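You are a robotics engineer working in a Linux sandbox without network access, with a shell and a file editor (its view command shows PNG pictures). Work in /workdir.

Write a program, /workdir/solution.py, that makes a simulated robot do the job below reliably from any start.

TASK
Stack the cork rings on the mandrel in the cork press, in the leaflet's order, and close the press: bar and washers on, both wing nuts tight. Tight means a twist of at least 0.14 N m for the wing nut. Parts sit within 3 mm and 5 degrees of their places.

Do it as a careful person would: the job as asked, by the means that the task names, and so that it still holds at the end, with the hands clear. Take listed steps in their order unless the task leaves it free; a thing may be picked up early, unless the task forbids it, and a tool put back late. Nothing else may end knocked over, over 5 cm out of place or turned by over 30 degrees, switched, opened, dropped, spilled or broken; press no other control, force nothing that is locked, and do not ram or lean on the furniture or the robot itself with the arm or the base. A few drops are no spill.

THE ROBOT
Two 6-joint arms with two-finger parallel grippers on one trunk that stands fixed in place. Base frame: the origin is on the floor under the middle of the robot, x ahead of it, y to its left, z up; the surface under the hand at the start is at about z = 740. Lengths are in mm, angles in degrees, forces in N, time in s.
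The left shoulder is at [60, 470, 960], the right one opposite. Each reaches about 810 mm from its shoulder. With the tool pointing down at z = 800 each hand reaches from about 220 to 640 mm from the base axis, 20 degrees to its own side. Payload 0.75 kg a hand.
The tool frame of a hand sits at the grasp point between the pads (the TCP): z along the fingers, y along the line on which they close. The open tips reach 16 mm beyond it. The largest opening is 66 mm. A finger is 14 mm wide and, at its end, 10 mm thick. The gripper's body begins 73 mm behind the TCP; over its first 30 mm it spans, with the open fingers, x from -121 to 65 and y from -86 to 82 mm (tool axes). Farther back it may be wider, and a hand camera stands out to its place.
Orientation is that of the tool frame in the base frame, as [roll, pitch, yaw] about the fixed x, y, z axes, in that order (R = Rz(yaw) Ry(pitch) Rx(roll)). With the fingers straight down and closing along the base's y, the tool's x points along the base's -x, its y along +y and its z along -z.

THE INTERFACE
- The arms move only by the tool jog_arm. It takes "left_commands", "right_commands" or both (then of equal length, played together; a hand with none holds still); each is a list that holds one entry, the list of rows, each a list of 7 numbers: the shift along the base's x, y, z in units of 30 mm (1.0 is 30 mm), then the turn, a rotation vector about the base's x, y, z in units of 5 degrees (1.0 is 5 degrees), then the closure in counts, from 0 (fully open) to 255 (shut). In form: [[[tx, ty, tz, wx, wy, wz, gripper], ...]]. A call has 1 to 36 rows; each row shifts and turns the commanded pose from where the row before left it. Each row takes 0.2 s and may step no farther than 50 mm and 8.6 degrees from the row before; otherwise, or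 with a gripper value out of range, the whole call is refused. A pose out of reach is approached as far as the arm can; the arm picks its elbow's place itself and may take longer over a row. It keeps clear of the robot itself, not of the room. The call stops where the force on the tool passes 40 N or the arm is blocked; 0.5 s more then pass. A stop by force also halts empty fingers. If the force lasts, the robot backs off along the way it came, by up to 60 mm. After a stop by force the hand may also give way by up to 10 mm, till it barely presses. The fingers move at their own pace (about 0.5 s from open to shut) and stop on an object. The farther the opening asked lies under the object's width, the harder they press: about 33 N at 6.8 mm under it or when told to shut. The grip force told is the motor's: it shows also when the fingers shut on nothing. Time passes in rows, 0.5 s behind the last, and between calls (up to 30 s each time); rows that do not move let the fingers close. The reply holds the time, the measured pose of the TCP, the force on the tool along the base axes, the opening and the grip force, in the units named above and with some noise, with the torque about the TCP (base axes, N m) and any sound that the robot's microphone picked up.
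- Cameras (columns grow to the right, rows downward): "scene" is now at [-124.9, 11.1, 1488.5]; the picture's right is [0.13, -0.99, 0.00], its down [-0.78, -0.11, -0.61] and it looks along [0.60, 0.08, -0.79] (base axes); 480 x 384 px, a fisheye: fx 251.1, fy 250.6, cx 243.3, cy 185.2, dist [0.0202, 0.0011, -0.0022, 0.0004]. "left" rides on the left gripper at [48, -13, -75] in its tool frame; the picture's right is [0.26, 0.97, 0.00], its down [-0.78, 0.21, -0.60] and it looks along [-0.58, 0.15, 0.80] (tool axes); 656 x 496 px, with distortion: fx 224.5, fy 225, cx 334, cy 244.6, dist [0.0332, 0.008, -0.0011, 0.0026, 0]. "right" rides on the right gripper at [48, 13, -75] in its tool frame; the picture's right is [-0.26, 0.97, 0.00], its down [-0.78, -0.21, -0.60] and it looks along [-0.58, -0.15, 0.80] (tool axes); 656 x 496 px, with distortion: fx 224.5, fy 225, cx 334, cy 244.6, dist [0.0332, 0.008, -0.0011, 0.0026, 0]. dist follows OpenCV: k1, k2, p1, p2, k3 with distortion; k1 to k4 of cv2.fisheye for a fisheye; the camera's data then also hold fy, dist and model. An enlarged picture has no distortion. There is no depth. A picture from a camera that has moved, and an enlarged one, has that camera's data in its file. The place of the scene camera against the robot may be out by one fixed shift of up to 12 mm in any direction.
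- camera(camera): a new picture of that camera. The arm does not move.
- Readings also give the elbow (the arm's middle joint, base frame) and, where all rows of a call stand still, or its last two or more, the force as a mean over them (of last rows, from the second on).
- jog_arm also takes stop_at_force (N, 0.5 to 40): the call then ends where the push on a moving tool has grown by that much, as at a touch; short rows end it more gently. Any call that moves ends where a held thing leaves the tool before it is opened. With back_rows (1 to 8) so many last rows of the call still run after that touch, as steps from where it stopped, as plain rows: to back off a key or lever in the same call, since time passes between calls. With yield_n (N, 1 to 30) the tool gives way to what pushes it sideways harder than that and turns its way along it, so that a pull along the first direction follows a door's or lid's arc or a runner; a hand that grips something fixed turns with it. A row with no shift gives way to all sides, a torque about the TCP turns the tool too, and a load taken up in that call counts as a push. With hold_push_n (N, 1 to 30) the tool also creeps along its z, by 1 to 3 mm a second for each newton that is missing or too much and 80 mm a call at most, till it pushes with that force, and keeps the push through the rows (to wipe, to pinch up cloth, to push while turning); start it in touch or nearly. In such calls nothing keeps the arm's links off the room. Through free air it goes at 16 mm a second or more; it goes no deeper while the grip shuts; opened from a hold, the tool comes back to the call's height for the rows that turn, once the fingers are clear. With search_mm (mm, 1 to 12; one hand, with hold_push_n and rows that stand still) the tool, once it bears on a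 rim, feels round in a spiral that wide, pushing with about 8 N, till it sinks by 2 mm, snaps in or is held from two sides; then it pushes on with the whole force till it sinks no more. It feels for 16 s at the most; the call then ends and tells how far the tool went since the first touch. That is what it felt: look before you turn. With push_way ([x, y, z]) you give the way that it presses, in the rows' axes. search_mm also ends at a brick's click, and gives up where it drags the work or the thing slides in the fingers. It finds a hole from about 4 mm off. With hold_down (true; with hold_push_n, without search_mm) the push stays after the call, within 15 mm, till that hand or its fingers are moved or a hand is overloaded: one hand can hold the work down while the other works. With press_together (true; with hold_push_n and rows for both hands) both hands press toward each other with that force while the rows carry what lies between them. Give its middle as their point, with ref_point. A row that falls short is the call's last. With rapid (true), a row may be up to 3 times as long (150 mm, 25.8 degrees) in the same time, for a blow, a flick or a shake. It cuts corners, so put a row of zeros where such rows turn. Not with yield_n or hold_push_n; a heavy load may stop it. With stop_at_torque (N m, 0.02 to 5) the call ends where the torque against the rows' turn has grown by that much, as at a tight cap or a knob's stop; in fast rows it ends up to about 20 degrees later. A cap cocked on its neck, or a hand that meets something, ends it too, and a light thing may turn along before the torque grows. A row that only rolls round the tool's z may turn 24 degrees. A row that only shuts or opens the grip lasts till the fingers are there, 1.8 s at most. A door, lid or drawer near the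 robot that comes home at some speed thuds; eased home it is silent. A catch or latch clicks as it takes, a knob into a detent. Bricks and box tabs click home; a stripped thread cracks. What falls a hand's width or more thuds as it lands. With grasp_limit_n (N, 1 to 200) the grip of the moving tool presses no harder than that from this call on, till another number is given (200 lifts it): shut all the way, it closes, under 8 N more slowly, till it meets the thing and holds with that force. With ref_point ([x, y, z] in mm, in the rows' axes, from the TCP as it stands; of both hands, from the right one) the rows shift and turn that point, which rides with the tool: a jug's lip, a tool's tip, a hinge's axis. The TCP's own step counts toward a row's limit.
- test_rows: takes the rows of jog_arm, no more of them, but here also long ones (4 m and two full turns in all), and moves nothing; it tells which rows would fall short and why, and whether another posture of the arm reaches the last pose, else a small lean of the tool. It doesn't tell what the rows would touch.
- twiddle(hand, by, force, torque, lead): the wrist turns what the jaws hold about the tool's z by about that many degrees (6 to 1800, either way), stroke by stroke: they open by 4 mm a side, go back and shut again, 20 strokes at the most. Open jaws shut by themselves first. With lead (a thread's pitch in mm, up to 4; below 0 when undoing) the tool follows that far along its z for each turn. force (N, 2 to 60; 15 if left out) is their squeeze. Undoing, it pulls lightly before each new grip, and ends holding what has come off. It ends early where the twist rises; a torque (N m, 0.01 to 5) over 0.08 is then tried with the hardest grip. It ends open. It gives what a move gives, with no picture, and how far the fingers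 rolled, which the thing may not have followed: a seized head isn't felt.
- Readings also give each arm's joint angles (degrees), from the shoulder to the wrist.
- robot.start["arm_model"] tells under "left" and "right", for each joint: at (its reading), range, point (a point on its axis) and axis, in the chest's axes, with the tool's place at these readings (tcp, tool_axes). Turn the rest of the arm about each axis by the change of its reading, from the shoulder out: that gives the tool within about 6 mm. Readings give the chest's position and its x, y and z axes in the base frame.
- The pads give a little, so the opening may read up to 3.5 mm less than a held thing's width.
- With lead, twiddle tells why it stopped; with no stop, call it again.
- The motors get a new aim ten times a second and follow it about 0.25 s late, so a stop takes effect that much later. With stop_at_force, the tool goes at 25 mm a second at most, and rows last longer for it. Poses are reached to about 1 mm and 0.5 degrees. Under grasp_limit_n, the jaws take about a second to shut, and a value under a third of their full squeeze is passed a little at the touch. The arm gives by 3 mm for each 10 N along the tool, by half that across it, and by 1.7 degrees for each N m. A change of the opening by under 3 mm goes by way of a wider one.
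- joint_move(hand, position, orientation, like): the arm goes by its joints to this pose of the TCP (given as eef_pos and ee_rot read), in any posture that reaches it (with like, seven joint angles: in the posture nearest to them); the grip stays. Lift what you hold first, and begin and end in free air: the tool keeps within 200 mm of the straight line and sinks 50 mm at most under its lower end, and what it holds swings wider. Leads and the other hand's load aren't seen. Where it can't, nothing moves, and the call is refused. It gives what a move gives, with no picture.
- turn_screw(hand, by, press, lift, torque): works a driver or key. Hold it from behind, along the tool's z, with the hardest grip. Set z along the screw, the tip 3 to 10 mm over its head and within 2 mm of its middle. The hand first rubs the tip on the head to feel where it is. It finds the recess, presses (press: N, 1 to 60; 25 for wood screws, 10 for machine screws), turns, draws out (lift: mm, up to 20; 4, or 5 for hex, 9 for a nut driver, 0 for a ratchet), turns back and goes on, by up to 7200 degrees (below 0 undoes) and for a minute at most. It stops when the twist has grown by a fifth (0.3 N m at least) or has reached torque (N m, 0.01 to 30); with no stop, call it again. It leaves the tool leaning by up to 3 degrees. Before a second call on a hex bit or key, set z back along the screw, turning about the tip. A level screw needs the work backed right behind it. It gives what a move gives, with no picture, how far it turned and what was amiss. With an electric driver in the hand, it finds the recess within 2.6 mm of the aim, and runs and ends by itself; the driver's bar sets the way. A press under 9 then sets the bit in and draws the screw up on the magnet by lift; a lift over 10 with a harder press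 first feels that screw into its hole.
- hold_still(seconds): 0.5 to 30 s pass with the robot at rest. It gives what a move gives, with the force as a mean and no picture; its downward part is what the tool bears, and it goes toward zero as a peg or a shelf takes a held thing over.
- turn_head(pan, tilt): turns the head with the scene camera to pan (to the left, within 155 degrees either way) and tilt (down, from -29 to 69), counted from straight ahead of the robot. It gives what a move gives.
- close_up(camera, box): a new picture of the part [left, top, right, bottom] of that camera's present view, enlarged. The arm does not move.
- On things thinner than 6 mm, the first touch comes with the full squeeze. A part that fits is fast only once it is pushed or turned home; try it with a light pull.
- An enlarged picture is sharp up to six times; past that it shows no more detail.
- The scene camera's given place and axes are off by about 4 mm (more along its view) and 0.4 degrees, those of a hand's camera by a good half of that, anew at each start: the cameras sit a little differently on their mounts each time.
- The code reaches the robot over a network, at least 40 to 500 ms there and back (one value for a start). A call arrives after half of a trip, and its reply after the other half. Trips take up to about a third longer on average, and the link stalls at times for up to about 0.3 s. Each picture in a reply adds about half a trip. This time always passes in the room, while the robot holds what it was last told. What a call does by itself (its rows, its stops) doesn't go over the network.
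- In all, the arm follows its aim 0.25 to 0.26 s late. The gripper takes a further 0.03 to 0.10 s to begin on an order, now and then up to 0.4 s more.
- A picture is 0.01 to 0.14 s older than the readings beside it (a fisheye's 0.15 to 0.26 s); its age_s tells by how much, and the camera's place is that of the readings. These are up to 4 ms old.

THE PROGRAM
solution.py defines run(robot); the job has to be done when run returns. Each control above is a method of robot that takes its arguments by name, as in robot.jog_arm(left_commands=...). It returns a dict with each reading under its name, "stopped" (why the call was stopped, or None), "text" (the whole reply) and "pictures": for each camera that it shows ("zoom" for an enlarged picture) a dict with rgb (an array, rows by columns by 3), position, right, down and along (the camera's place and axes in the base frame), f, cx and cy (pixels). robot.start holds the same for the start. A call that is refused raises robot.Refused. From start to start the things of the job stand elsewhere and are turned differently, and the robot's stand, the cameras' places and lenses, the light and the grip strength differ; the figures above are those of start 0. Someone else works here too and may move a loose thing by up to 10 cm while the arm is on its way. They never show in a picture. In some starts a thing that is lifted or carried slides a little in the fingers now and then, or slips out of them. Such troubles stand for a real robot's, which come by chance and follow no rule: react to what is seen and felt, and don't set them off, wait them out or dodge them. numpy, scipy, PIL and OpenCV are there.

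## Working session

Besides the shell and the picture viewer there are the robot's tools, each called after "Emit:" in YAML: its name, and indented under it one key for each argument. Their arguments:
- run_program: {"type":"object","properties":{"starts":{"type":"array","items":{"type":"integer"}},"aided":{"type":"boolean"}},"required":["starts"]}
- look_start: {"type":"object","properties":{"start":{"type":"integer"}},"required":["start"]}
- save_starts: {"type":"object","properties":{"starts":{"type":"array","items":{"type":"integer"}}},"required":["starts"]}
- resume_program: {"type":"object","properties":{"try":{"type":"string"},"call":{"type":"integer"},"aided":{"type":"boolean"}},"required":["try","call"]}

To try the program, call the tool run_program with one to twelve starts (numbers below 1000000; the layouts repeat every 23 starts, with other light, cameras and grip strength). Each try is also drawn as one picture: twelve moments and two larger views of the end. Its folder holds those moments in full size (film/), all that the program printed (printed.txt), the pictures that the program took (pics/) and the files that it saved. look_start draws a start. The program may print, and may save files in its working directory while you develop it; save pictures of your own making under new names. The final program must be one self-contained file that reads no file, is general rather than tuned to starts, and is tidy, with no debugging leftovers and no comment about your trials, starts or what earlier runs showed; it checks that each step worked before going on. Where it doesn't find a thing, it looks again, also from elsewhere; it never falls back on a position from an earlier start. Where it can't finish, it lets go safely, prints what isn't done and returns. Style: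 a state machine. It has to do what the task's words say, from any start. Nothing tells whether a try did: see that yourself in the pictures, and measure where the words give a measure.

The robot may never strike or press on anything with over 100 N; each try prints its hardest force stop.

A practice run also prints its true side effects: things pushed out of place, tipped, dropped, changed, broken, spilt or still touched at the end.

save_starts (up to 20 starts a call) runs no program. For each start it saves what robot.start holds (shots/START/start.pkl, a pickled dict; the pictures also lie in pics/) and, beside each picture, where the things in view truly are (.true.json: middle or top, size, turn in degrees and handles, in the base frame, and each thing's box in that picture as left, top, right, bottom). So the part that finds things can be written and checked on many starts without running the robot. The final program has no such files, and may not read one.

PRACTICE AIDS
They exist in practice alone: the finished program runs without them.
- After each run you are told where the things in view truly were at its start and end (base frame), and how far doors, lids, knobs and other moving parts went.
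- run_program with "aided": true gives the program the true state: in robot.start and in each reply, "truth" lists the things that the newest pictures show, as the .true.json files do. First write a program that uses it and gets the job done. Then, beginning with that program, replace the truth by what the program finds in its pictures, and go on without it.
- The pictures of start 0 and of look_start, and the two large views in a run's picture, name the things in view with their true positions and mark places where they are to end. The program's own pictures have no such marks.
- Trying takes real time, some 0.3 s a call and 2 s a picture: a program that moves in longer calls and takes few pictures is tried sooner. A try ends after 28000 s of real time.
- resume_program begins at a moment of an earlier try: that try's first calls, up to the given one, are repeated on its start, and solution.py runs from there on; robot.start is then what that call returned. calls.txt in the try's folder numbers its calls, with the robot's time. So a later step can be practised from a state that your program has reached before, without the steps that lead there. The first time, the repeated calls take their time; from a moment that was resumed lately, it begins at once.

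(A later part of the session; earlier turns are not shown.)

```bash
cd /workdir; cat src/a_*.py src/b_*.py src/c_*.py
```

```text
import math
from dataclasses import dataclass
from enum import Enum, auto
from functools import cache, cached_property

import cv2
import numpy as np
from scipy.spatial import ConvexHull, KDTree
from scipy.spatial.transform import Rotation

# ---------------------------------------------------------------------------------------------
# Geometry. Lengths are in mm, angles in degrees; a pose is a 4 x 4 matrix.
# ---------------------------------------------------------------------------------------------

UP = np.array([0.0, 0.0, 1.0])


def unit(v):
    return v / (np.linalg.norm(v, axis=-1, keepdims=True) + 1e-12)


def rot(vector):
    """The rotation matrix of a rotation vector."""
    return cv2.Rodrigues(np.radians(np.asarray(vector, float)))[0]


def rotvec(matrix):
    return Rotation.from_matrix(matrix).as_rotvec(degrees=True)


def rot_y(angle):
    c, s = math.cos(math.radians(angle)), math.sin(math.radians(angle))
    return np.array([[c, 0, s], [0, 1, 0], [-s, 0, c]])


def rot_z(angle):
    c, s = math.cos(math.radians(angle)), math.sin(math.radians(angle))
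    return np.array([[c, -s, 0], [s, c, 0], [0, 0, 1]])


def swing(a, b):
    """The smallest rotation that turns direction a into direction b."""
    return rot(unit(np.cross(a, b) + [1e-9, 0, 0]) * angle_between(a, b))


def angle_between(a, b):
    return math.degrees(math.acos(max(-1, min(1, np.dot(a, b) / math.sqrt(np.dot(a, a) * np.dot(b, b))))))


def heading(v):
    return math.degrees(math.atan2(v[1], v[0]))


def wrap(angle, period=360):
    return (angle + period / 2) % period - period / 2


def frame(origin=(0, 0, 0), axes=None):
    pose = np.eye(4)
    pose[:3, 3] = origin
    if axes is not None:
        pose[:3, :3] = axes
    return pose


def inverse(pose):
    return frame(-pose[:3, 3] @ pose[:3, :3], pose[:3, :3].T)


def apply(pose, points):
    return np.asarray(points, float) @ pose[:3, :3].T + pose[:3, 3]


def shifted(pose, shift):
    return frame(pose[:3, 3] + shift, pose[:3, :3])


def nudged(pose, x):
    """The pose shifted by x[:3] and turned about its own origin by x[3:6]."""
    return frame(pose[:3, 3] + x[:3], rot(x[3:6]) @ pose[:3, :3])


def difference(pose, base):
    """The nudge that takes base to pose."""
    return np.r_[pose[:3, 3] - base[:3, 3], rotvec(pose[:3, :3] @ base[:3, :3].T)]


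def span(a, b):
    """The level distance between two points."""
    return float(np.hypot(a[0] - b[0], a[1] - b[1]))


def jacobian(function, x, steps):
    base = function(x)
    columns = [(function(x + step * e) - base) / step for e, step in zip(np.eye(len(x)), steps)]
    return base, np.stack(columns, -1)


class Solid:
    """A convex body, held as its corners and its outward face planes."""

    def __init__(self, corners, planes=None):
        self.corners = np.asarray(corners, float)
        if planes is None:
            planes = np.unique(ConvexHull(self.corners).equations.round(6), axis=0)
        self.planes = planes
        self.low, self.high = self.corners.min(0), self.corners.max(0)
        self.middle = (self.low + self.high) / 2
        self.radius = np.linalg.norm(self.corners - self.middle, axis=1).max()

    def at(self, pose):
        normals = self.planes[:, :3] @ pose[:3, :3].T
        return Solid(apply(pose, self.corners), np.c_[normals, self.planes[:, 3] - normals @ pose[:3, 3]])

    def gap(self, other):
        """A lower bound of the distance to another solid; below zero where they overlap."""
        return max((b.corners @ a.planes[:, :3].T + a.planes[:, 3]).min(0).max()
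                   for a, b in ((self, other), (other, self)))

    def hides(self, eye, points, skin=0.25):
        """Which points lie behind or inside this solid, seen from the eye."""
        height = self.planes[:, :3] @ eye + self.planes[:, 3] + skin
        rate = (points - eye) @ self.planes[:, :3].T + 1e-12
        crossing = -height / rate
        enter = np.where(rate < 0, crossing, 0).max(1)
        leave = np.where(rate > 0, crossing, 1).min(1)
        return np.maximum(enter, 0) < np.minimum(leave, 1)


# ---------------------------------------------------------------------------------------------
# The shapes of the things: solids to keep clear of, and edges to find in pictures.
# ---------------------------------------------------------------------------------------------

def segment(a, b, step):
    """Edge samples (point, tangent) along a straight line."""
    a, b = np.asarray(a, float), np.asarray(b, float)
    count = max(1, round(np.linalg.norm(b - a) / step))
    share = (np.arange(count) + 0.5) / count
    return np.stack([a + share[:, None] * (b - a), np.tile(unit(b - a), (count, 1))], 1)


def circle(radius, centre, count):
    """Edge samples (point, tangent) round a level circle."""
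    angles = 2 * np.pi * np.arange(count) / count
    c, s = np.cos(angles), np.sin(angles)
    return np.stack([radius * np.c_[c, s, 0 * c] + centre, np.c_[-s, c, 0 * c]], 1)


class Shape:
    """Boxes, upright cylinders and holes in a thing's own frame."""

    def __init__(self, step):
        self.step, self.solids, self.rods, self.bevels = step, [], [], []
        self.lines = np.zeros((0, 2, 3))

    def draw(self, *samples):
        self.lines = np.concatenate([self.lines, *samples])
        return self

    def prism(self, lower, upper, drawn=True):
        self.solids.append(Solid(np.r_[lower, upper]))
        for i in range(len(lower) if drawn else 0):
            self.draw(*(segment(a, b, self.step) for a, b in
                        ((lower[i - 1], lower[i]), (upper[i - 1], upper[i]), (lower[i], upper[i]))))
        return self

    def box(self, xs, ys, zs, drawn=True):
        outline = [(xs[0], ys[0]), (xs[1], ys[0]), (xs[1], ys[1]), (xs[0], ys[1])]
        return self.prism(*(np.array([(x, y, z) for x, y in outline], float) for z in zs), drawn)

    def round(self, radius, centre):
        return circle(radius, centre, max(24, round(6.3 * radius / min(self.step, 2))))

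    def rim(self, radius, z, x=0, y=0):
        return self.draw(self.round(radius, [x, y, z]))

    def cylinder(self, radius, zs, x=0, y=0, bevels=(0, 0)):
        """An upright cylinder, its ends bevelled by so much; an end whose bevel is None isn't drawn."""
        foot, ends = np.array([x, y, 0.0]), []
        for z, bevel, side in zip(zs, bevels, (-1, 1)):
            ends.append(z - side * (bevel or 0))
            if bevel == 0:
                self.rim(radius, z, x, y)
            elif bevel:
                self.bevels.append((self.round(radius, foot + ends[-1] * UP), bevel, side))
        self.solids.append(Solid(np.concatenate([circle(radius, foot + z * UP, 16)[:, 0] for z in ends])))
        self.rods.append((foot, radius, ends))
        return self

    def edges(self, eye):
        """All edge samples, with the cylinders' flanks and bevels as an eye in the shape's frame sees them."""
        edges = [self.lines]
        for foot, radius, zs in self.rods:
            distance = span(eye, foot)
            if distance > 1.2 * radius and zs[1] - zs[0] > 2 * self.step:
                for side in (-1, 1):
                    turn = heading(eye - foot) + side * np.degrees(np.arccos(radius / distance))
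                    point = foot + rot_z(turn)[:, 0] * radius
                    edges.append(segment(point + zs[0] * UP, point + zs[1] * UP, self.step))
        for outer, bevel, side in self.bevels:
            outward, toward = outer[:, 1, [1, 0, 2]] * [1, -1, 0], eye - outer[:, 0]
            flank, end = (outward * toward).sum(1), side * toward[:, 2]
            inner = np.stack([outer[:, 0] + bevel * (side * UP - outward), outer[:, 1]], 1)
            edges += [outer[((flank > 0) != (flank + end > 0)) | (flank > 0) & (end > 0)],
                      inner[(flank + end > 0) != (end > 0)]]
        return np.concatenate(edges)


TABLE = 740.0
BLOCK_TOP, STUD_TOP, STUD_Y = 30.0, 186.0, 58.0   # in the press's frame, which lies on the table
ROD, HOLE_DEPTH = 3.16, 26.0                      # the mandrel's radius, and how deep it stands in the press
STAND = np.array([66.8, -70.5, 8.0])              # the mandrel's foot in the parts board's frame
HEIGHT = {"burl": 12.7, "plain": 12.7, "red": 6.35, "green": 6.35,
          "washer": 2.0, "nut": 9.0, "bar": 14.0, "mandrel": 176.0}
RINGS = ("burl", "plain", "red", "green")
FIXTURES = ("press", "ring board", "parts board", "leaflet")


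def disc_shape(radius, height, bore, bevel):
    shape = Shape(1.5).cylinder(radius, (-height / 2, height / 2), bevels=(bevel, bevel))
    return shape.rim(bore, height / 2).rim(bore, -height / 2)


def nut_shape():
    shape = disc_shape(7.4, HEIGHT["nut"], 4.92, 0.49)
    wing = [(7.0, -2.65), (14.77, 1.9), (18.49, 9.44), (16.46, 14.28), (12.35, 14.28), (7.0, 4.66)]
    crest = [(12.42, -1.06), (16.4, -1.06), (16.4, 1.06), (12.42, 1.06)]
    for side in (-1, 1):
        faces = [np.array([(side * r, y, z) for r, z in wing]) for y in (-1.7, 1.7)]
        top = np.array([(side * r, y, 14.5) for r, y in crest])
        shape.prism(*faces, drawn=False).draw(*(segment(top[k - 1], top[k], 0.9) for k in range(4)))
        shape.draw(*(segment(face[k], face[k + 1], 1.3) for face in faces for k in (0, 1, 2, 4)))
    return shape


def bar_shape():
    shape = Shape(3).box((-15, 15), (-78, 78), (-6.8, 6.8))
    for y in (-STUD_Y, 0, STUD_Y):
        shape.rim(4.65, 6.8, 0, y).rim(4.65, -6.8, 0, y)
    return shape


def press_shape():
    shape = Shape(4).box((-38, 38), (-105, 105), (0.5, 4)).box((-30, 30), (-80, 80), (4, BLOCK_TOP))
    for side in (-1, 1):
        shape.cylinder(3.9, (BLOCK_TOP, STUD_TOP), 0, side * STUD_Y, (0, 0.9))
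        shape.rim(3.45, 4.7, 24, side * 93).rim(3.45, 4.7, -24, side * 93)
    return shape.rim(3.8, BLOCK_TOP)


def ring_board_shape():
    shape = Shape(4).box((-97.5, 97.5), (-120, 120), (0, 8))
    for x in (-66, 0, 66):
        for y in (-90, -30, 30, 90):
            shape.cylinder(8.6, (8, 13.3), x, y).box((x - 2, x + 2), (y - 2, y + 2), (13, 17), drawn=False)
    return shape


def parts_board_shape():
    shape = Shape(4).box((-97.5, 97.5), (-105, 105), (0, 8)).cylinder(12.9, (8, 35), *STAND[:2])
    for y in (55, -15.2):
        shape.box((0.8, 46.8), (y - 3.9, y + 3.9), (8, 15.2))
    for y in (75, 30):
        shape.cylinder(6.6, (8, 15.1), -54.7, y).box((-57, -52.5), (y - 2, y + 2), (15, 19), drawn=False)
    return shape


def leaflet_shape():
    side = [(0, 0), (0, 8), (160, 255), (200, 255), (200, 0)]
    return Shape(10).prism(*(np.array([(x, y, z) for x, z in side], float) for y in (-215, 215)), drawn=False)


SHAPES = {**{kind: disc_shape(15.55, HEIGHT[kind], 4.35, 0.5) for kind in RINGS},
          "washer": disc_shape(11.7, HEIGHT["washer"], 4.6, 0.22), "nut": nut_shape(), "bar": bar_shape(),
          "mandrel": Shape(2.5).cylinder(ROD, (-88, 88), bevels=(1.2, 1.2)),
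          "stand": Shape(2).cylinder(ROD, (-61, 88), bevels=(None, 1.2)).cylinder(13.05, (-88, -61)),
          "hole": Shape(0.5).rim(3.8, 0),
          "rod top": Shape(1.5).cylinder(ROD, (-25, 0), bevels=(None, 1.2)),
          "press": press_shape(), "ring board": ring_board_shape(),
          "parts board": parts_board_shape(), "leaflet": leaflet_shape()}


@dataclass(frozen=True, eq=False)
class Thing:
    kind: str
    pose: np.ndarray
    score: float = 1.0

    @property
    def shape(self):
        return SHAPES[self.kind]

    @property
    def place(self):
        return self.pose[:3, 3]

    @property
    def tilt(self):
        return angle_between(self.pose[:3, 2], UP)

    @cached_property
    def solids(self):
        return [solid.at(self.pose) for solid in self.shape.solids]


def solids_of(things, but=None):
    return [solid for thing in things if thing is not but for solid in thing.solids]


# ---------------------------------------------------------------------------------------------
# Pictures, and fitting shapes to their edges.
# ---------------------------------------------------------------------------------------------

class View:
    """A picture with its camera's pose (x right, y down, z along) and lens."""

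    def __init__(self, rgb, pose, focal, centre, distortion=None, fisheye=False):
        self.rgb, self.pose = rgb, pose
        self.focal, self.centre = np.asarray(focal, float), np.asarray(centre, float)
        self.distortion, self.fisheye = distortion, fisheye
        self.blinds = []

    @classmethod
    def of(cls, picture):
        u, _, v = np.linalg.svd(np.array([picture["right"], picture["down"], picture["along"]]).T)
        return cls(np.ascontiguousarray(picture["rgb"], np.uint8), frame(picture["position"], u @ v),
                   (picture["f"], picture.get("fy", picture["f"])), (picture["cx"], picture["cy"]),
                   picture.get("dist"), picture.get("model") == "fisheye")

    @property
    def eye(self):
        return self.pose[:3, 3]

    def pixel(self, local):
        """The pixels of points given in the camera's frame."""
        xy = np.clip(local[..., :2] / np.maximum(local[..., 2:], 1e-3), -30, 30)
        if self.distortion is not None:
            k, r2 = self.distortion, (xy * xy).sum(-1, keepdims=True)
            if self.fisheye:
                r = np.sqrt(r2) + 1e-9
                t = np.arctan(r)
                xy = xy / r * t * np.polyval([k[3], k[2], k[1], k[0], 1], t * t)
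            else:
                r2, a, b = np.minimum(r2, 4), xy[..., :1], xy[..., 1:]
                xy = xy * (1 + k[0] * r2 + k[1] * r2 ** 2) + (r2 < 4) * np.concatenate(
                    [2 * k[2] * a * b + k[3] * (r2 + 2 * a * a), k[2] * (r2 + 2 * b * b) + 2 * k[3] * a * b], -1)
        return xy * self.focal + self.centre

    def project(self, points):
        return self.pixel((np.asarray(points, float) - self.eye) @ self.pose[:3, :3])

    def ray(self, pixels):
        pixels = np.asarray(pixels, float)
        local = np.concatenate([(pixels - self.centre) / self.focal, np.ones_like(pixels[..., :1])], -1)
        for _ in range(0 if self.distortion is None else 25):
            local[..., :2] += 0.7 * (pixels - self.pixel(local)) / self.focal
        return unit(local) @ self.pose[:3, :3].T

    def hit(self, pixels, z):
        """Where the rays of these pixels meet the level z."""
        ray = self.ray(pixels)
        return self.eye + ray * (z - self.eye[2]) / ray[..., 2:]

    def scale(self, point):
        """Pixels to a millimetre at that point."""
        return self.focal[0] / max((point - self.eye) @ self.pose[:3, 2], 10)

    def margin(self, pixels):
        rows, columns = self.rgb.shape[:2]
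        return np.minimum(pixels, np.array([columns - 1, rows - 1]) - pixels).min(-1)

    @staticmethod
    def sample(image, pixels):
        grid = np.atleast_2d(pixels).astype(np.float32).reshape(-1, np.atleast_2d(pixels).shape[-2], 2)
        values = cv2.remap(image, grid, None, cv2.INTER_LINEAR, borderMode=cv2.BORDER_REPLICATE)
        return values.reshape(np.shape(pixels)[:-1] + image.shape[2:])

    @cached_property
    def tone(self):
        tone = cv2.LUT(self.rgb, np.log(np.arange(256, dtype=np.float32) + 25))
        return cv2.GaussianBlur(tone, (0, 0), 0.7, dst=tone)

    @cached_property
    def grain(self):
        """The edges' strength and direction, as a vector at twice their normal's angle."""
        grain = np.zeros((*self.rgb.shape[:2], 2), np.float32)
        for top in range(0, len(grain), 128):
            start = max(top - 1, 0)
            gx, gy = (cv2.Sobel(self.tone[start:top + 129], cv2.CV_32F, k, 1 - k, scale=1 / 8)[top - start:][:128]
                      for k in (1, 0))
            xx, xy, yy = (np.einsum("ijk,ijk->ij", a, b) / 3 for a, b in ((gx, gx), (gx, gy), (gy, gy)))
            grain[top:top + 128] = np.dstack([xx - yy, 2 * xy]) / (xx + yy + 0.02 * np.sqrt(xx + yy) + 1e-9)[..., None]
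        return grain

    def outline(self, shape, pose, solids=(), border=2):
        """The shape's edge samples in sight: own points, pixels and normals in the picture."""
        eye = apply(inverse(pose), self.eye)
        edges = shape.edges(eye)
        points = apply(pose, edges[:, 0])
        pixels = self.project(points)
        keep = np.flatnonzero(self.margin(pixels) > border)
        for solid in shape.solids:
            keep = keep[~solid.hides(eye, edges[keep, 0])]
        if len(keep):
            middle = points[keep].mean(0)
            toward, reach = unit(middle - self.eye), np.linalg.norm(points[keep] - middle, axis=1).max()
            for solid in (*solids, *self.blinds):
                if np.linalg.norm(np.cross(solid.middle - self.eye, toward)) < solid.radius + reach:
                    keep = keep[~solid.hides(self.eye, points[keep])]
        tangents = unit(self.project(apply(pose, edges[keep, 0] + 0.1 * edges[keep, 1])) - pixels[keep])
        return edges[keep, 0], pixels[keep], tangents[:, ::-1] * [-1, 1]

    def nearest_edges(self, pixels, normals, width):
        """For each sample, the offset of the best edge along its normal, and that edge's worth."""
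        offsets = np.arange(-np.ceil(width) - 1, np.ceil(width) + 1.01, 0.5)
        line = pixels[:, None] + offsets[None, :, None] * normals[:, None]
        along = (normals[:, ::-1] * [1, -1])[:, None]
        profile = sum(self.sample(self.tone, line + k * along) for k in (-1.5, 0, 1.5)) / 3
        slope = np.sqrt(((profile[:, 2:] - profile[:, :-2]) ** 2).mean(2))
        left, here, right = slope[:, :-2], slope[:, 1:-1], slope[:, 2:]
        offsets = offsets[2:-2]
        merit = (here >= right) * (here > left) * here / (here + 0.03) * np.exp(-0.7 * (offsets / width) ** 2)
        best = np.arange(len(pixels)), merit.argmax(1)
        bend = np.minimum(left[best] - 2 * here[best] + right[best], -1e-9)
        shift = np.clip(0.25 * (left[best] - right[best]) / bend, -0.3, 0.3)
        return offsets[best[1]] + shift, (merit[best] > 0) * here[best] ** 2 / (here[best] ** 2 + 0.012 ** 2)

    def votes(self, pixels, normals, reach):
        """How well an outline matches the picture's edges at each shift of up to reach pixels."""
        size = 2 * reach + 1
        low = np.round(pixels.min(0)).astype(int) - reach
        high = np.round(pixels.max(0)).astype(int) + reach + 1
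        patch = cv2.warpAffine(self.grain, np.float32([[1, 0, -low[0]], [0, 1, -low[1]]]),
                               tuple(map(int, high - low)), flags=cv2.INTER_NEAREST)
        even, odd = cv2.split(patch)
        total = np.zeros((size, size), np.float32)
        for (u, v), (a, b) in zip(np.round(pixels).astype(int) - low - reach, normals):
            window = np.s_[v:v + size, u:u + size]
            total += cv2.max(cv2.addWeighted(even[window], a * a - b * b, odd[window], 2 * a * b, 0), 0)
        return total / len(pixels)


def slide(view, shape, pose, reach, solids=()):
    """Search across the line of sight, by up to reach mm, for the best match: (score, pose)."""
    centre = pose[:3, 3]
    reach = int(min(reach * view.scale(centre), 250)) + 1
    _, pixels, normals = view.outline(shape, pose, solids, border=-reach / 2)
    if len(pixels) < 12:
        return 0.0, pose
    stride = len(pixels) // 150 + 1
    votes = view.votes(pixels[::stride], normals[::stride], reach)
    _, score, _, peak = cv2.minMaxLoc(cv2.GaussianBlur(votes, (0, 0), 0.8))
    ray = view.ray(view.project(centre) + peak - reach)
    return score, frame(view.eye + ray * np.linalg.norm(centre - view.eye), pose[:3, :3])


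def distinctness(pixels, normals, spacing):
    """For each edge sample, one over the number of samples that fall on the same bit of edge."""
    a, b = KDTree(pixels).query_pairs(max(0.4 * spacing, 1.5), output_type="ndarray").T
    same = np.abs(((pixels[a] - pixels[b]) * normals[a]).sum(1)) < 2
    return 1 / (1 + np.bincount(np.r_[a[same], b[same]], minlength=len(pixels)))


@dataclass
class Fit:
    x: np.ndarray            # the parameters found
    score: float             # the share of the edge samples that lie on an edge
    count: int               # the number of samples in sight
    evidence: float          # grows with the length of distinct edges explained
    information: np.ndarray  # the inverse covariance that the picture alone gives


def snap(items, place, sigma, widths=(5, 3, 2, 1.5), solids=()):
    """Fit parameters x, of prior spread sigma, so that each (view, shape) at place(x) meets its edges."""
    sigma = np.maximum(np.asarray(sigma, float), 1e-4)
    x = np.zeros(len(sigma))
    for width in widths:
        seen = [view.outline(shape, pose, solids) for (view, shape), pose in zip(items, place(x))]
        live = [k for k, (points, _, _) in enumerate(seen) if len(points)]
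        if sum(len(seen[k][0]) for k in live) < 10:
            return Fit(x, 0.0, 0, 0.0, np.zeros((len(x), len(x))))
        offset, worth = map(np.concatenate, zip(*(items[k][0].nearest_edges(*seen[k][1:], width) for k in live)))

        def travel(y):
            poses = place(y)
            return np.concatenate([((items[k][0].project(apply(poses[k], seen[k][0])) - seen[k][1])
                                    * seen[k][2]).sum(1) for k in live])

        slope = jacobian(travel, x, np.full(len(x), 0.01))[1]
        start, miss = x, offset
        for strictness in (0.7, 0.5, 0.4, 0.3, 0.3):
            weight = worth / (1 + (miss / (width * strictness)) ** 2) ** 2 / 0.5 ** 2
            information = slope.T @ (slope * weight[:, None])
            x = x + np.linalg.solve(information + np.diag(sigma ** -2), slope.T @ (weight * miss) - x / sigma ** 2)
            miss = offset - slope @ (x - start)
    met = worth * np.exp(-(miss / 0.8) ** 2)
    share = np.concatenate([distinctness(*seen[k][1:], items[k][1].step * items[k][0].scale(place(x)[k][:3, 3]))
                            for k in live])
    return Fit(x, met @ share / share.sum(), len(miss), (met - 0.25) @ share, information)


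def fit_pose(views, shape, pose, sigma, widths=(5, 3, 2, 1.5), solids=()):
    """Refine one thing's pose in these views: (fit, pose)."""
    fit = snap([(view, shape) for view in views], lambda x: [nudged(pose, x)] * len(views), sigma, widths, solids)
    return fit, nudged(pose, fit.x)
```

```bash
cd /workdir; cat src/d_*.py
```

```text
# ---------------------------------------------------------------------------------------------
# Finding the things in a plan of the table, pieced together from the scene camera's close-ups.
# ---------------------------------------------------------------------------------------------

PLAN_X, PLAN_Y, PLAN_PIXEL = (215, 890), (-735, 825), 0.625
COARSE = 3   # plan pixels to a pixel of the colour maps

# The logarithms of red, green and blue over those of the bare table.
TINT = {"burl": (-0.54, -0.89, -1.12), "red": (0.16, -0.86, -0.94), "plain": (0.28, 0.09, -0.27),
        "green": (-0.92, -0.24, -0.74), "board": (0.09, -0.29, -0.77)}


def make_plan(tiles):
    """One view straight down from the tiles' common eye."""
    eye = tiles[0].eye
    size = [round((high - low) / PLAN_PIXEL) for low, high in (PLAN_X, PLAN_Y)]
    plan = View(None, frame(eye, [[0, -1, 0], [-1, 0, 0], [0, 0, -1]]), [(eye[2] - TABLE) / PLAN_PIXEL] * 2,
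                [(PLAN_Y[1] - eye[1]) / PLAN_PIXEL, (PLAN_X[1] - eye[0]) / PLAN_PIXEL])
    plan.rgb = np.zeros((*size, 3), np.uint8)

    def lens(view):
        return np.array([[view.focal[0], 0, view.centre[0]], [0, view.focal[1], view.centre[1]], [0, 0, 1]])

    for top in range(0, size[0], 200):
        strip = plan.rgb[top:top + 200]
        total = np.zeros((*strip.shape[:2], 4), np.float32)
        for tile in tiles:
            inside = np.pad(np.ones(np.subtract(tile.rgb.shape[:2], 4), np.uint8), 2)
            weight = cv2.distanceTransform(inside, cv2.DIST_L1, 3)[..., None] ** 3
            mapping = lens(plan) @ plan.pose[:3, :3].T @ tile.pose[:3, :3] @ np.linalg.inv(lens(tile))
            mapping[1] -= top * mapping[2]
            total += cv2.warpPerspective(np.dstack([tile.rgb * weight, weight]), mapping, strip.shape[1::-1])
        strip[:] = total[..., :3] / (total[..., 3:] + 1e-6) + 0.5
    return plan


def blur(image, sigma):
    return cv2.GaussianBlur(image.astype(np.float32), (0, 0), sigma)


def peaks(response, count, radius, least):
    """The highest separate peaks of a map, as (column, row)."""
    response, found = response.copy(), []
    while len(found) < count and response.max() > least:
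        found.append(cv2.minMaxLoc(response)[3])
        cv2.circle(response, found[-1], int(radius), -9, -1)
    return found


def attitudes(kind):
    """The ways in which a loose part may lie, in lots from the likeliest to the rarest."""
    def leaning(tilts, ways):
        return [rot(tilt * rot_z(way)[:, 0]) for tilt in tilts for way in ways]

    if kind == "nut":
        upright = [rot_z(yaw) for yaw in range(0, 180, 15)]
        return (upright, [rot_z(yaw) @ rot([112, 0, 0]) for yaw in range(0, 360, 15)],
                [lean @ turn for lean in leaning([24], range(0, 360, 60)) for turn in upright[::2]])
    if kind == "washer":
        return [np.eye(3)], leaning([15, 28, 40], range(0, 360, 40))
    return [np.eye(3)], leaning([14, 28], range(0, 360, 45)), leaning([45], range(0, 360, 40)) + leaning([90], range(0, 180, 20))


def best_match(view, kind, guesses, reach, sigma, solids, keep=3):
    """The thing that fits the view best, from the most promising of the guessed poses: (evidence, thing)."""
    shape, found = SHAPES[kind], []
    widths = (8, 5, 3, 2, 1.5) if view.scale(guesses[0][:3, 3]) * shape.step > 4 else (4, 3, 2, 1.5)
    slid = sorted((slide(view, shape, pose, reach, solids) for pose in guesses), key=lambda s: -s[0])
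    for _, pose in slid[:keep]:
        fit, pose = fit_pose([view], shape, pose, sigma, widths, solids)
        trust = 0.4 + 1.2 * fit.count / max(len(view.outline(shape, pose, border=-1e4)[0]), 1)
        if kind == "washer":
            trust = min(trust, 0.3 + 2 * abs(unit(pose[:3, 3] - view.eye) @ pose[:3, 2]))
        found.append((fit.evidence, Thing(kind, pose, fit.score * min(1, trust))))
    return max(found, key=lambda f: f[0])


def recognise(view, kind, centre, reach, solids, depth=3):
    """Fit a small part near that centre, trying the rarer attitudes only if it fits badly."""
    evidence, best = -np.inf, None
    for rank, lot in enumerate(attitudes(kind)):
        lean = 8 if rank else 2
        match = best_match(view, kind, [frame(centre + 3 * bool(rank) * UP, axes) for axes in lot], reach,
                           [depth + 1, depth + 1, depth, lean, lean, 8], solids)
        if match[0] > evidence + 0.05 * abs(match[0]):
            evidence, best = match
        if best.score > (0.55 if kind == "nut" else 0.7):
            break
    return upright(best)


def upright(thing):
    """The same thing with its axis pointing up, if it is alike from both ends."""
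    if thing.kind == "nut" or thing.pose[2, 2] >= 0:
        return thing
    return Thing(thing.kind, thing.pose @ frame(axes=rot_y(180)), thing.score)


def rested(thing, eye, solids):
    """The thing moved along the line of sight till it just lies on what is under it."""
    ray = unit(thing.place - eye)
    under = [s for s in solids if s.high[2] < TABLE + 25 and span(s.middle, thing.place) < s.radius + 90]
    for along in np.arange(12, -30, -0.5):
        moved = Thing(thing.kind, shifted(thing.pose, along * ray), thing.score)
        if all(own.low[2] > TABLE and all(own.gap(s) > -0.8 for s in under) for own in moved.solids):
            return moved
    return thing


class Survey:
    """What a plan of the table shows."""

    def __init__(self, plan):
        self.plan = plan
        self.colour = np.log(self.shrunk(plan.rgb) + np.float32(4))
        self.busy = self.shrunk(np.einsum("ijk,ijk->ij", plan.grain, plan.grain))
        self.ground, self.table = self.bare_table()
        self.bright = (self.colour - self.ground)[..., 1] > 0.13

    @staticmethod
    def shrunk(image):
        return cv2.resize(image, None, fx=1 / COARSE, fy=1 / COARSE, interpolation=cv2.INTER_AREA)

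    def point(self, cell, z):
        return self.plan.hit((np.asarray(cell) + 0.5) * COARSE - 0.5, z)

    def cells(self, points):
        return (self.plan.project(points) + 0.5) / COARSE - 0.5

    def bare_table(self):
        """The colour that the bare table would have at each cell, and the mask of the table top."""
        rows, columns = self.colour.shape[:2]
        v, u = np.float32(np.mgrid[-1:1:rows * 1j, -1:1:columns * 1j])
        terms = np.stack([u ** i * v ** j for i in range(5) for j in range(3) if i + j < 5], -1)
        middle = self.colour[rows // 2:3 * rows // 4, columns // 5:4 * columns // 5].reshape(-1, 3)
        warmth = middle[:, 0] - middle[:, 2]
        self.ground = mean = np.median(middle[warmth < np.quantile(warmth, 0.4)], 0)
        plain = blur(self.busy, 6) < np.quantile(blur(self.busy, 6)[self.colour[..., 1] > mean[1] - 1], 0.6)
        for hue, brightness in ((0.06, 0.15), (0.05, 0.12), (0.05, 0.1), (0.04, 0.1), (0.04, 0.1)):
            bare = plain & (self.likeness((0, 0, 0), hue, brightness) > 0.3)
            known = terms[bare][::5]
            self.ground = mean + terms @ np.linalg.solve(known.T @ known + 5 * np.eye(terms.shape[-1], dtype="f"),
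                                                         known.T @ (self.colour[bare][::5] - mean))
        bare = cv2.morphologyEx(np.uint8(self.likeness((0, 0, 0), 0.07, 0.25) > 0.3), cv2.MORPH_OPEN, np.ones((7, 7)))
        return self.ground, cv2.fillConvexPoly(np.zeros((rows, columns), np.uint8), self.largest_hull(bare), 1)

    @staticmethod
    def largest_hull(mask):
        contours = cv2.findContours(mask, cv2.RETR_EXTERNAL, cv2.CHAIN_APPROX_SIMPLE)[0]
        return cv2.convexHull(max(contours, key=cv2.contourArea))[:, 0] if contours else np.zeros((1, 2), np.int32)

    def likeness(self, tint, hue=0.1, brightness=0.25):
        miss = self.colour - np.minimum(self.ground + np.float32(tint), np.log(np.float32(255)))
        level = miss.mean(2)
        return np.exp(-0.5 * (((miss - level[..., None]) ** 2).sum(2) / hue ** 2 + (level / brightness) ** 2))

    def covered(self, solids, grow=1):
        mask = np.zeros(self.table.shape, np.uint8)
        for solid in solids:
            cv2.fillConvexPoly(mask, cv2.convexHull(np.int32(np.round(self.cells(solid.corners)))), 1)
        return cv2.dilate(mask, np.ones((2 * grow + 1,) * 2)) > 0

    def patches(self, mask, size, z, count):
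        """The poses of the rectangles of that size which the mask fills best."""
        mask = cv2.resize(mask.astype(np.float32), None, fx=0.5, fy=0.5, interpolation=cv2.INTER_AREA)
        cell = 2 * COARSE * PLAN_PIXEL
        half = int(np.hypot(*size) / 2 / cell) + 6
        grid = -cell * np.moveaxis(np.mgrid[-half:half + 1, -half:half + 1], 0, -1)
        best, turn = np.zeros_like(mask), np.zeros_like(mask)
        for yaw in range(-90, 90, 3):
            outside = (np.abs(grid @ rot_z(yaw)[:2, :2]) - np.divide(size, 2)).max(-1)
            core, rim = outside < 0, (outside > 3) & (outside < 15)
            kernel = np.float32(core / core.sum() - 0.7 * rim / rim.sum())
            response = cv2.filter2D(mask, -1, kernel, borderType=cv2.BORDER_CONSTANT)
            turn[response > best], best = yaw, np.maximum(best, response)
        return [frame(self.point((2 * u + 0.5, 2 * v + 0.5), z), rot_z(turn[v, u]))
                for u, v in peaks(best, count, 12, 0.1)]

    def farther(self, pose, distance):
        return shifted(pose, distance * unit(pose[:3, 3] - self.plan.eye))

    def fixture(self, kind, mask, size, top, turns):
        guesses = [patch @ frame(-top * UP, rot_z(turn))
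                   for patch in self.patches(mask, size, TABLE + top, 2) for turn in turns]
        thing = Thing(kind, np.eye(4), 0.0)
        for keep in (4, 3)[:len(guesses)]:
            thing = best_match(self.plan, kind, guesses, 15, [8, 8, 6, 0.5, 0.5, 3], (), keep)[1]
            guesses = [self.farther(thing.pose, distance) for distance in (-14, -7, 0, 7, 14)]
        return thing

    def leaflet(self):
        """The leaflet, from the foot of the one large bright sheet."""
        sheet = cv2.morphologyEx(self.bright & self.table, cv2.MORPH_CLOSE, np.ones((3, 3)))
        for contour in cv2.findContours(sheet, cv2.RETR_EXTERNAL, cv2.CHAIN_APPROX_SIMPLE)[0]:
            cv2.drawContours(sheet, [contour], 0, 1, -1)
        sheet = cv2.morphologyEx(sheet, cv2.MORPH_OPEN, np.ones((25, 25)))
        corners = self.point(cv2.approxPolyDP(self.largest_hull(sheet), 4, True)[:, 0], TABLE)
        sides = [(a, b) for a, b in zip(corners, np.roll(corners, 1, 0)) if abs(a[1] - b[1]) > 200]
        if not sides:
            return []
        a, b = min(sides, key=lambda side: side[0][0] + side[1][0])
        return [Thing("leaflet", frame((a + b) / 2, rot_z(wrap(heading(b - a) - 90, 180))))]

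    def fixtures(self):
        """The press, the boards and the leaflet. Their known sizes also set the camera's height and tilt."""
        leaflet = self.leaflet()
        free = self.table & ~self.covered(solids_of(leaflet), 3)
        board = (self.likeness(TINT["board"], 0.13, 0.25) > 0.25) & free
        things = [self.fixture("press", self.bright & free, (64, 160), BLOCK_TOP - 2, (0,)),
                  self.fixture("ring board", board, (198, 240), 8, (0, 90)),
                  self.fixture("parts board", board, (198, 210), 8, (0, 90, 180, 270))]
        things = [thing for thing in things if thing.score > 0.3]
        eye = self.plan.eye.copy()

        def camera(x):
            return nudged(self.plan.pose, np.r_[0, 0, x[:3], 0])

        def level(thing, x):
            foot = eye + (thing.place - eye) * (TABLE - eye[2]) / (thing.place[2] - eye[2])
            return frame(foot + [*x[:2], 0], rot_z(heading(thing.pose[:3, 0]) + x[2]))

        def place(x):
            back = self.plan.pose @ inverse(camera(x))
            return [back @ level(thing, x[3 * k + 3:]) for k, thing in enumerate(things)]

        if things:
            x = snap([(self.plan, thing.shape) for thing in things], place,
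                     [10, 0.5, 0.5] + [15, 15, 1] * len(things), (4, 3, 2, 1.5, 1.5)).x
            things = [Thing(thing.kind, level(thing, x[3 * k + 3:]), thing.score) for k, thing in enumerate(things)]
            self.plan.pose = camera(x)
        return things + self.leaflet()

    def floor(self, cell, known):
        """The height of the table, or of a board, at that cell."""
        for thing in known:
            if thing.kind.endswith("board"):
                if thing.solids[0].gap(Solid([self.point(cell, TABLE + 6)], np.array([[0, 0, 0, -9.0]]))) < 0:
                    return TABLE + 8
        return TABLE

    def in_front(self, known):
        """The solids that may hide a part or pass for one: all but the boards and their low pegs."""
        return [s for thing in known for s in thing.solids if not thing.kind.endswith("board") or s.high[2] > TABLE + 25]

    def bar(self, known):
        tall = self.in_front(known)
        wood = self.bright & self.table & ~self.covered(tall, 2)
        finds = []
        for patch in self.patches(wood, (32, 156), TABLE + 16, 2):
            for lean, tilts in ((1, [(0, 0)]), (6, [(p, r) for p in (-7, 0, 7) for r in (-20, 0, 20, 90)])):
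                guesses = [self.farther(patch @ frame([0, 0, -5], rot([*tilt, yaw])), distance)
                           for tilt in tilts for yaw in (-2, 0, 2) for distance in (-5, 5)]
                evidence, bar = best_match(self.plan, "bar", guesses, 12, [5, 5, 4, lean, lean, 4], tall, 2 + lean)
                finds.append((evidence * (1.05 if lean == 1 else 1), bar))
        if not finds:
            return []
        bar = max(finds, key=lambda f: f[0])[1]
        return [rested(upright(bar), self.plan.eye, solids_of(known))] if bar.score > 0.35 else []

    def rings(self, known, wanted):
        tall = self.in_front(known)
        free = self.table & ~self.covered(tall)
        likeness = {kind: self.likeness(TINT[kind], 0.13 if kind in ("red", "green") else 0.09, 0.3) for kind in RINGS}
        likeness["plain"] *= likeness["plain"] > self.likeness(TINT["board"], 0.09, 0.3)
        found = []
        for kind in (kind for kind in RINGS if wanted.count(kind)):
            blob = blur(likeness[kind] * free, 4) - blur(likeness[kind] * free, 12)
            for cell in peaks(blob, wanted.count(kind) + 4, 9, max(0.03, 0.2 * blob.max())):
                centre = self.point(cell, self.floor(cell, known) + HEIGHT[kind] * 0.8) - 0.3 * HEIGHT[kind] * UP
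                if len(self.choose(found, (), [kind] * wanted.count(kind), 0.6)) == wanted.count(kind):
                    break
                ring = recognise(self.plan, kind, centre, 10, tall)
                face = self.cells(apply(ring.pose, circle(10, HEIGHT[kind] / 2 * UP, 24)[:, 0]))
                share = np.quantile(View.sample(likeness[kind], face), 0.75)
                found.append(Thing(kind, ring.pose, ring.score * min(1, 0.4 + 2 * share)))
        return self.choose(found, known, wanted, 0.38)

    def fittings(self, known, wanted):
        """Washers and nuts: sought wherever there are edges that the known things don't explain."""
        tall = self.in_front(known)
        explained = np.uint8(self.covered(tall, 2) | (cv2.erode(self.table, np.ones((7, 7))) == 0))
        for board in (thing for thing in known if thing.kind.endswith("board")):
            for cell in self.cells(apply(board.pose, self.plan.outline(board.shape, board.pose)[0])):
                cv2.circle(explained, tuple(map(int, np.round(cell))), 2, 1, -1)
        x, y = np.meshgrid(*[np.arange(-23, 24) * PLAN_PIXEL] * 2)
        rims = sum(np.exp(-((np.hypot(x, y) - radius) / 0.7) ** 2) for radius in (4.5, 11.6))
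        rounds = sum(cv2.filter2D(self.plan.grain[..., k], -1, np.float32(wave(2 * np.arctan2(y, x)) * rims / rims.sum()))
                     for k, wave in enumerate((np.cos, np.sin)))
        rounds = self.shrunk(cv2.dilate(rounds, np.ones((3, 3)))) * self.table * ~self.covered(solids_of(t for t in known if t.kind in HEIGHT or t.kind == 'leaflet'))
        cells = peaks(rounds, 6, 9, 0.08) + peaks(blur(self.busy * (explained == 0), 4), 12, 9, 0.012)
        found = []
        for cell in cells:
            if any(thing.score > 0.6 and span(self.point(cell, thing.place[2]), thing.place) < 18 for thing in found):
                continue
            sure = [thing.kind for thing in self.choose(found, (), wanted, 0.7)]
            for kind in (kind for kind in ("washer", "nut") if sure.count(kind) < wanted.count(kind)):
                centre = self.point(cell, self.floor(cell, known) + HEIGHT[kind] * 0.8) - 0.3 * HEIGHT[kind] * UP
                thing = recognise(self.plan, kind, centre, 12, tall)
                found.append(Thing(kind, thing.pose, thing.score * (1.25 if kind == "nut" else 1)))
                if found[-1].score > 0.7:
                    break
        return self.choose(found, known, wanted, 0.36)

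    def choose(self, found, known, wanted, least):
        """The best of the finds that don't overlap, and of each kind no more than are wanted."""
        chosen = []
        for thing in sorted(found, key=lambda t: -t.score):
            room = sum(t.kind == thing.kind for t in chosen) < wanted.count(thing.kind)
            if room and thing.score > least and all(span(thing.place, t.place) > 18 for t in chosen):
                chosen.append(thing)
        return [rested(thing, self.plan.eye, solids_of(known)) for thing in chosen]

    def mandrel(self, known):
        for board in (thing for thing in known if thing.kind == "parts board"):
            pose = frame(apply(board.pose, STAND + HEIGHT["mandrel"] / 2 * UP))
            fit, pose = fit_pose([self.plan], SHAPES["mandrel"], pose, [0.7, 0.7, 0.3, 0.7, 0.7, 0], solids=board.solids)
            if fit.score > 0.25:
                return [Thing("mandrel", pose, fit.score)]
        return []

    def parts(self, known, wanted):
        """The loose parts of the wanted kinds, one entry of wanted for each."""
        found = self.mandrel(known) if "mandrel" in wanted else []
        found += self.bar(known + found) if "bar" in wanted else []
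        found += self.rings(known + found, wanted)
        return found + self.fittings(known + found, wanted)
```

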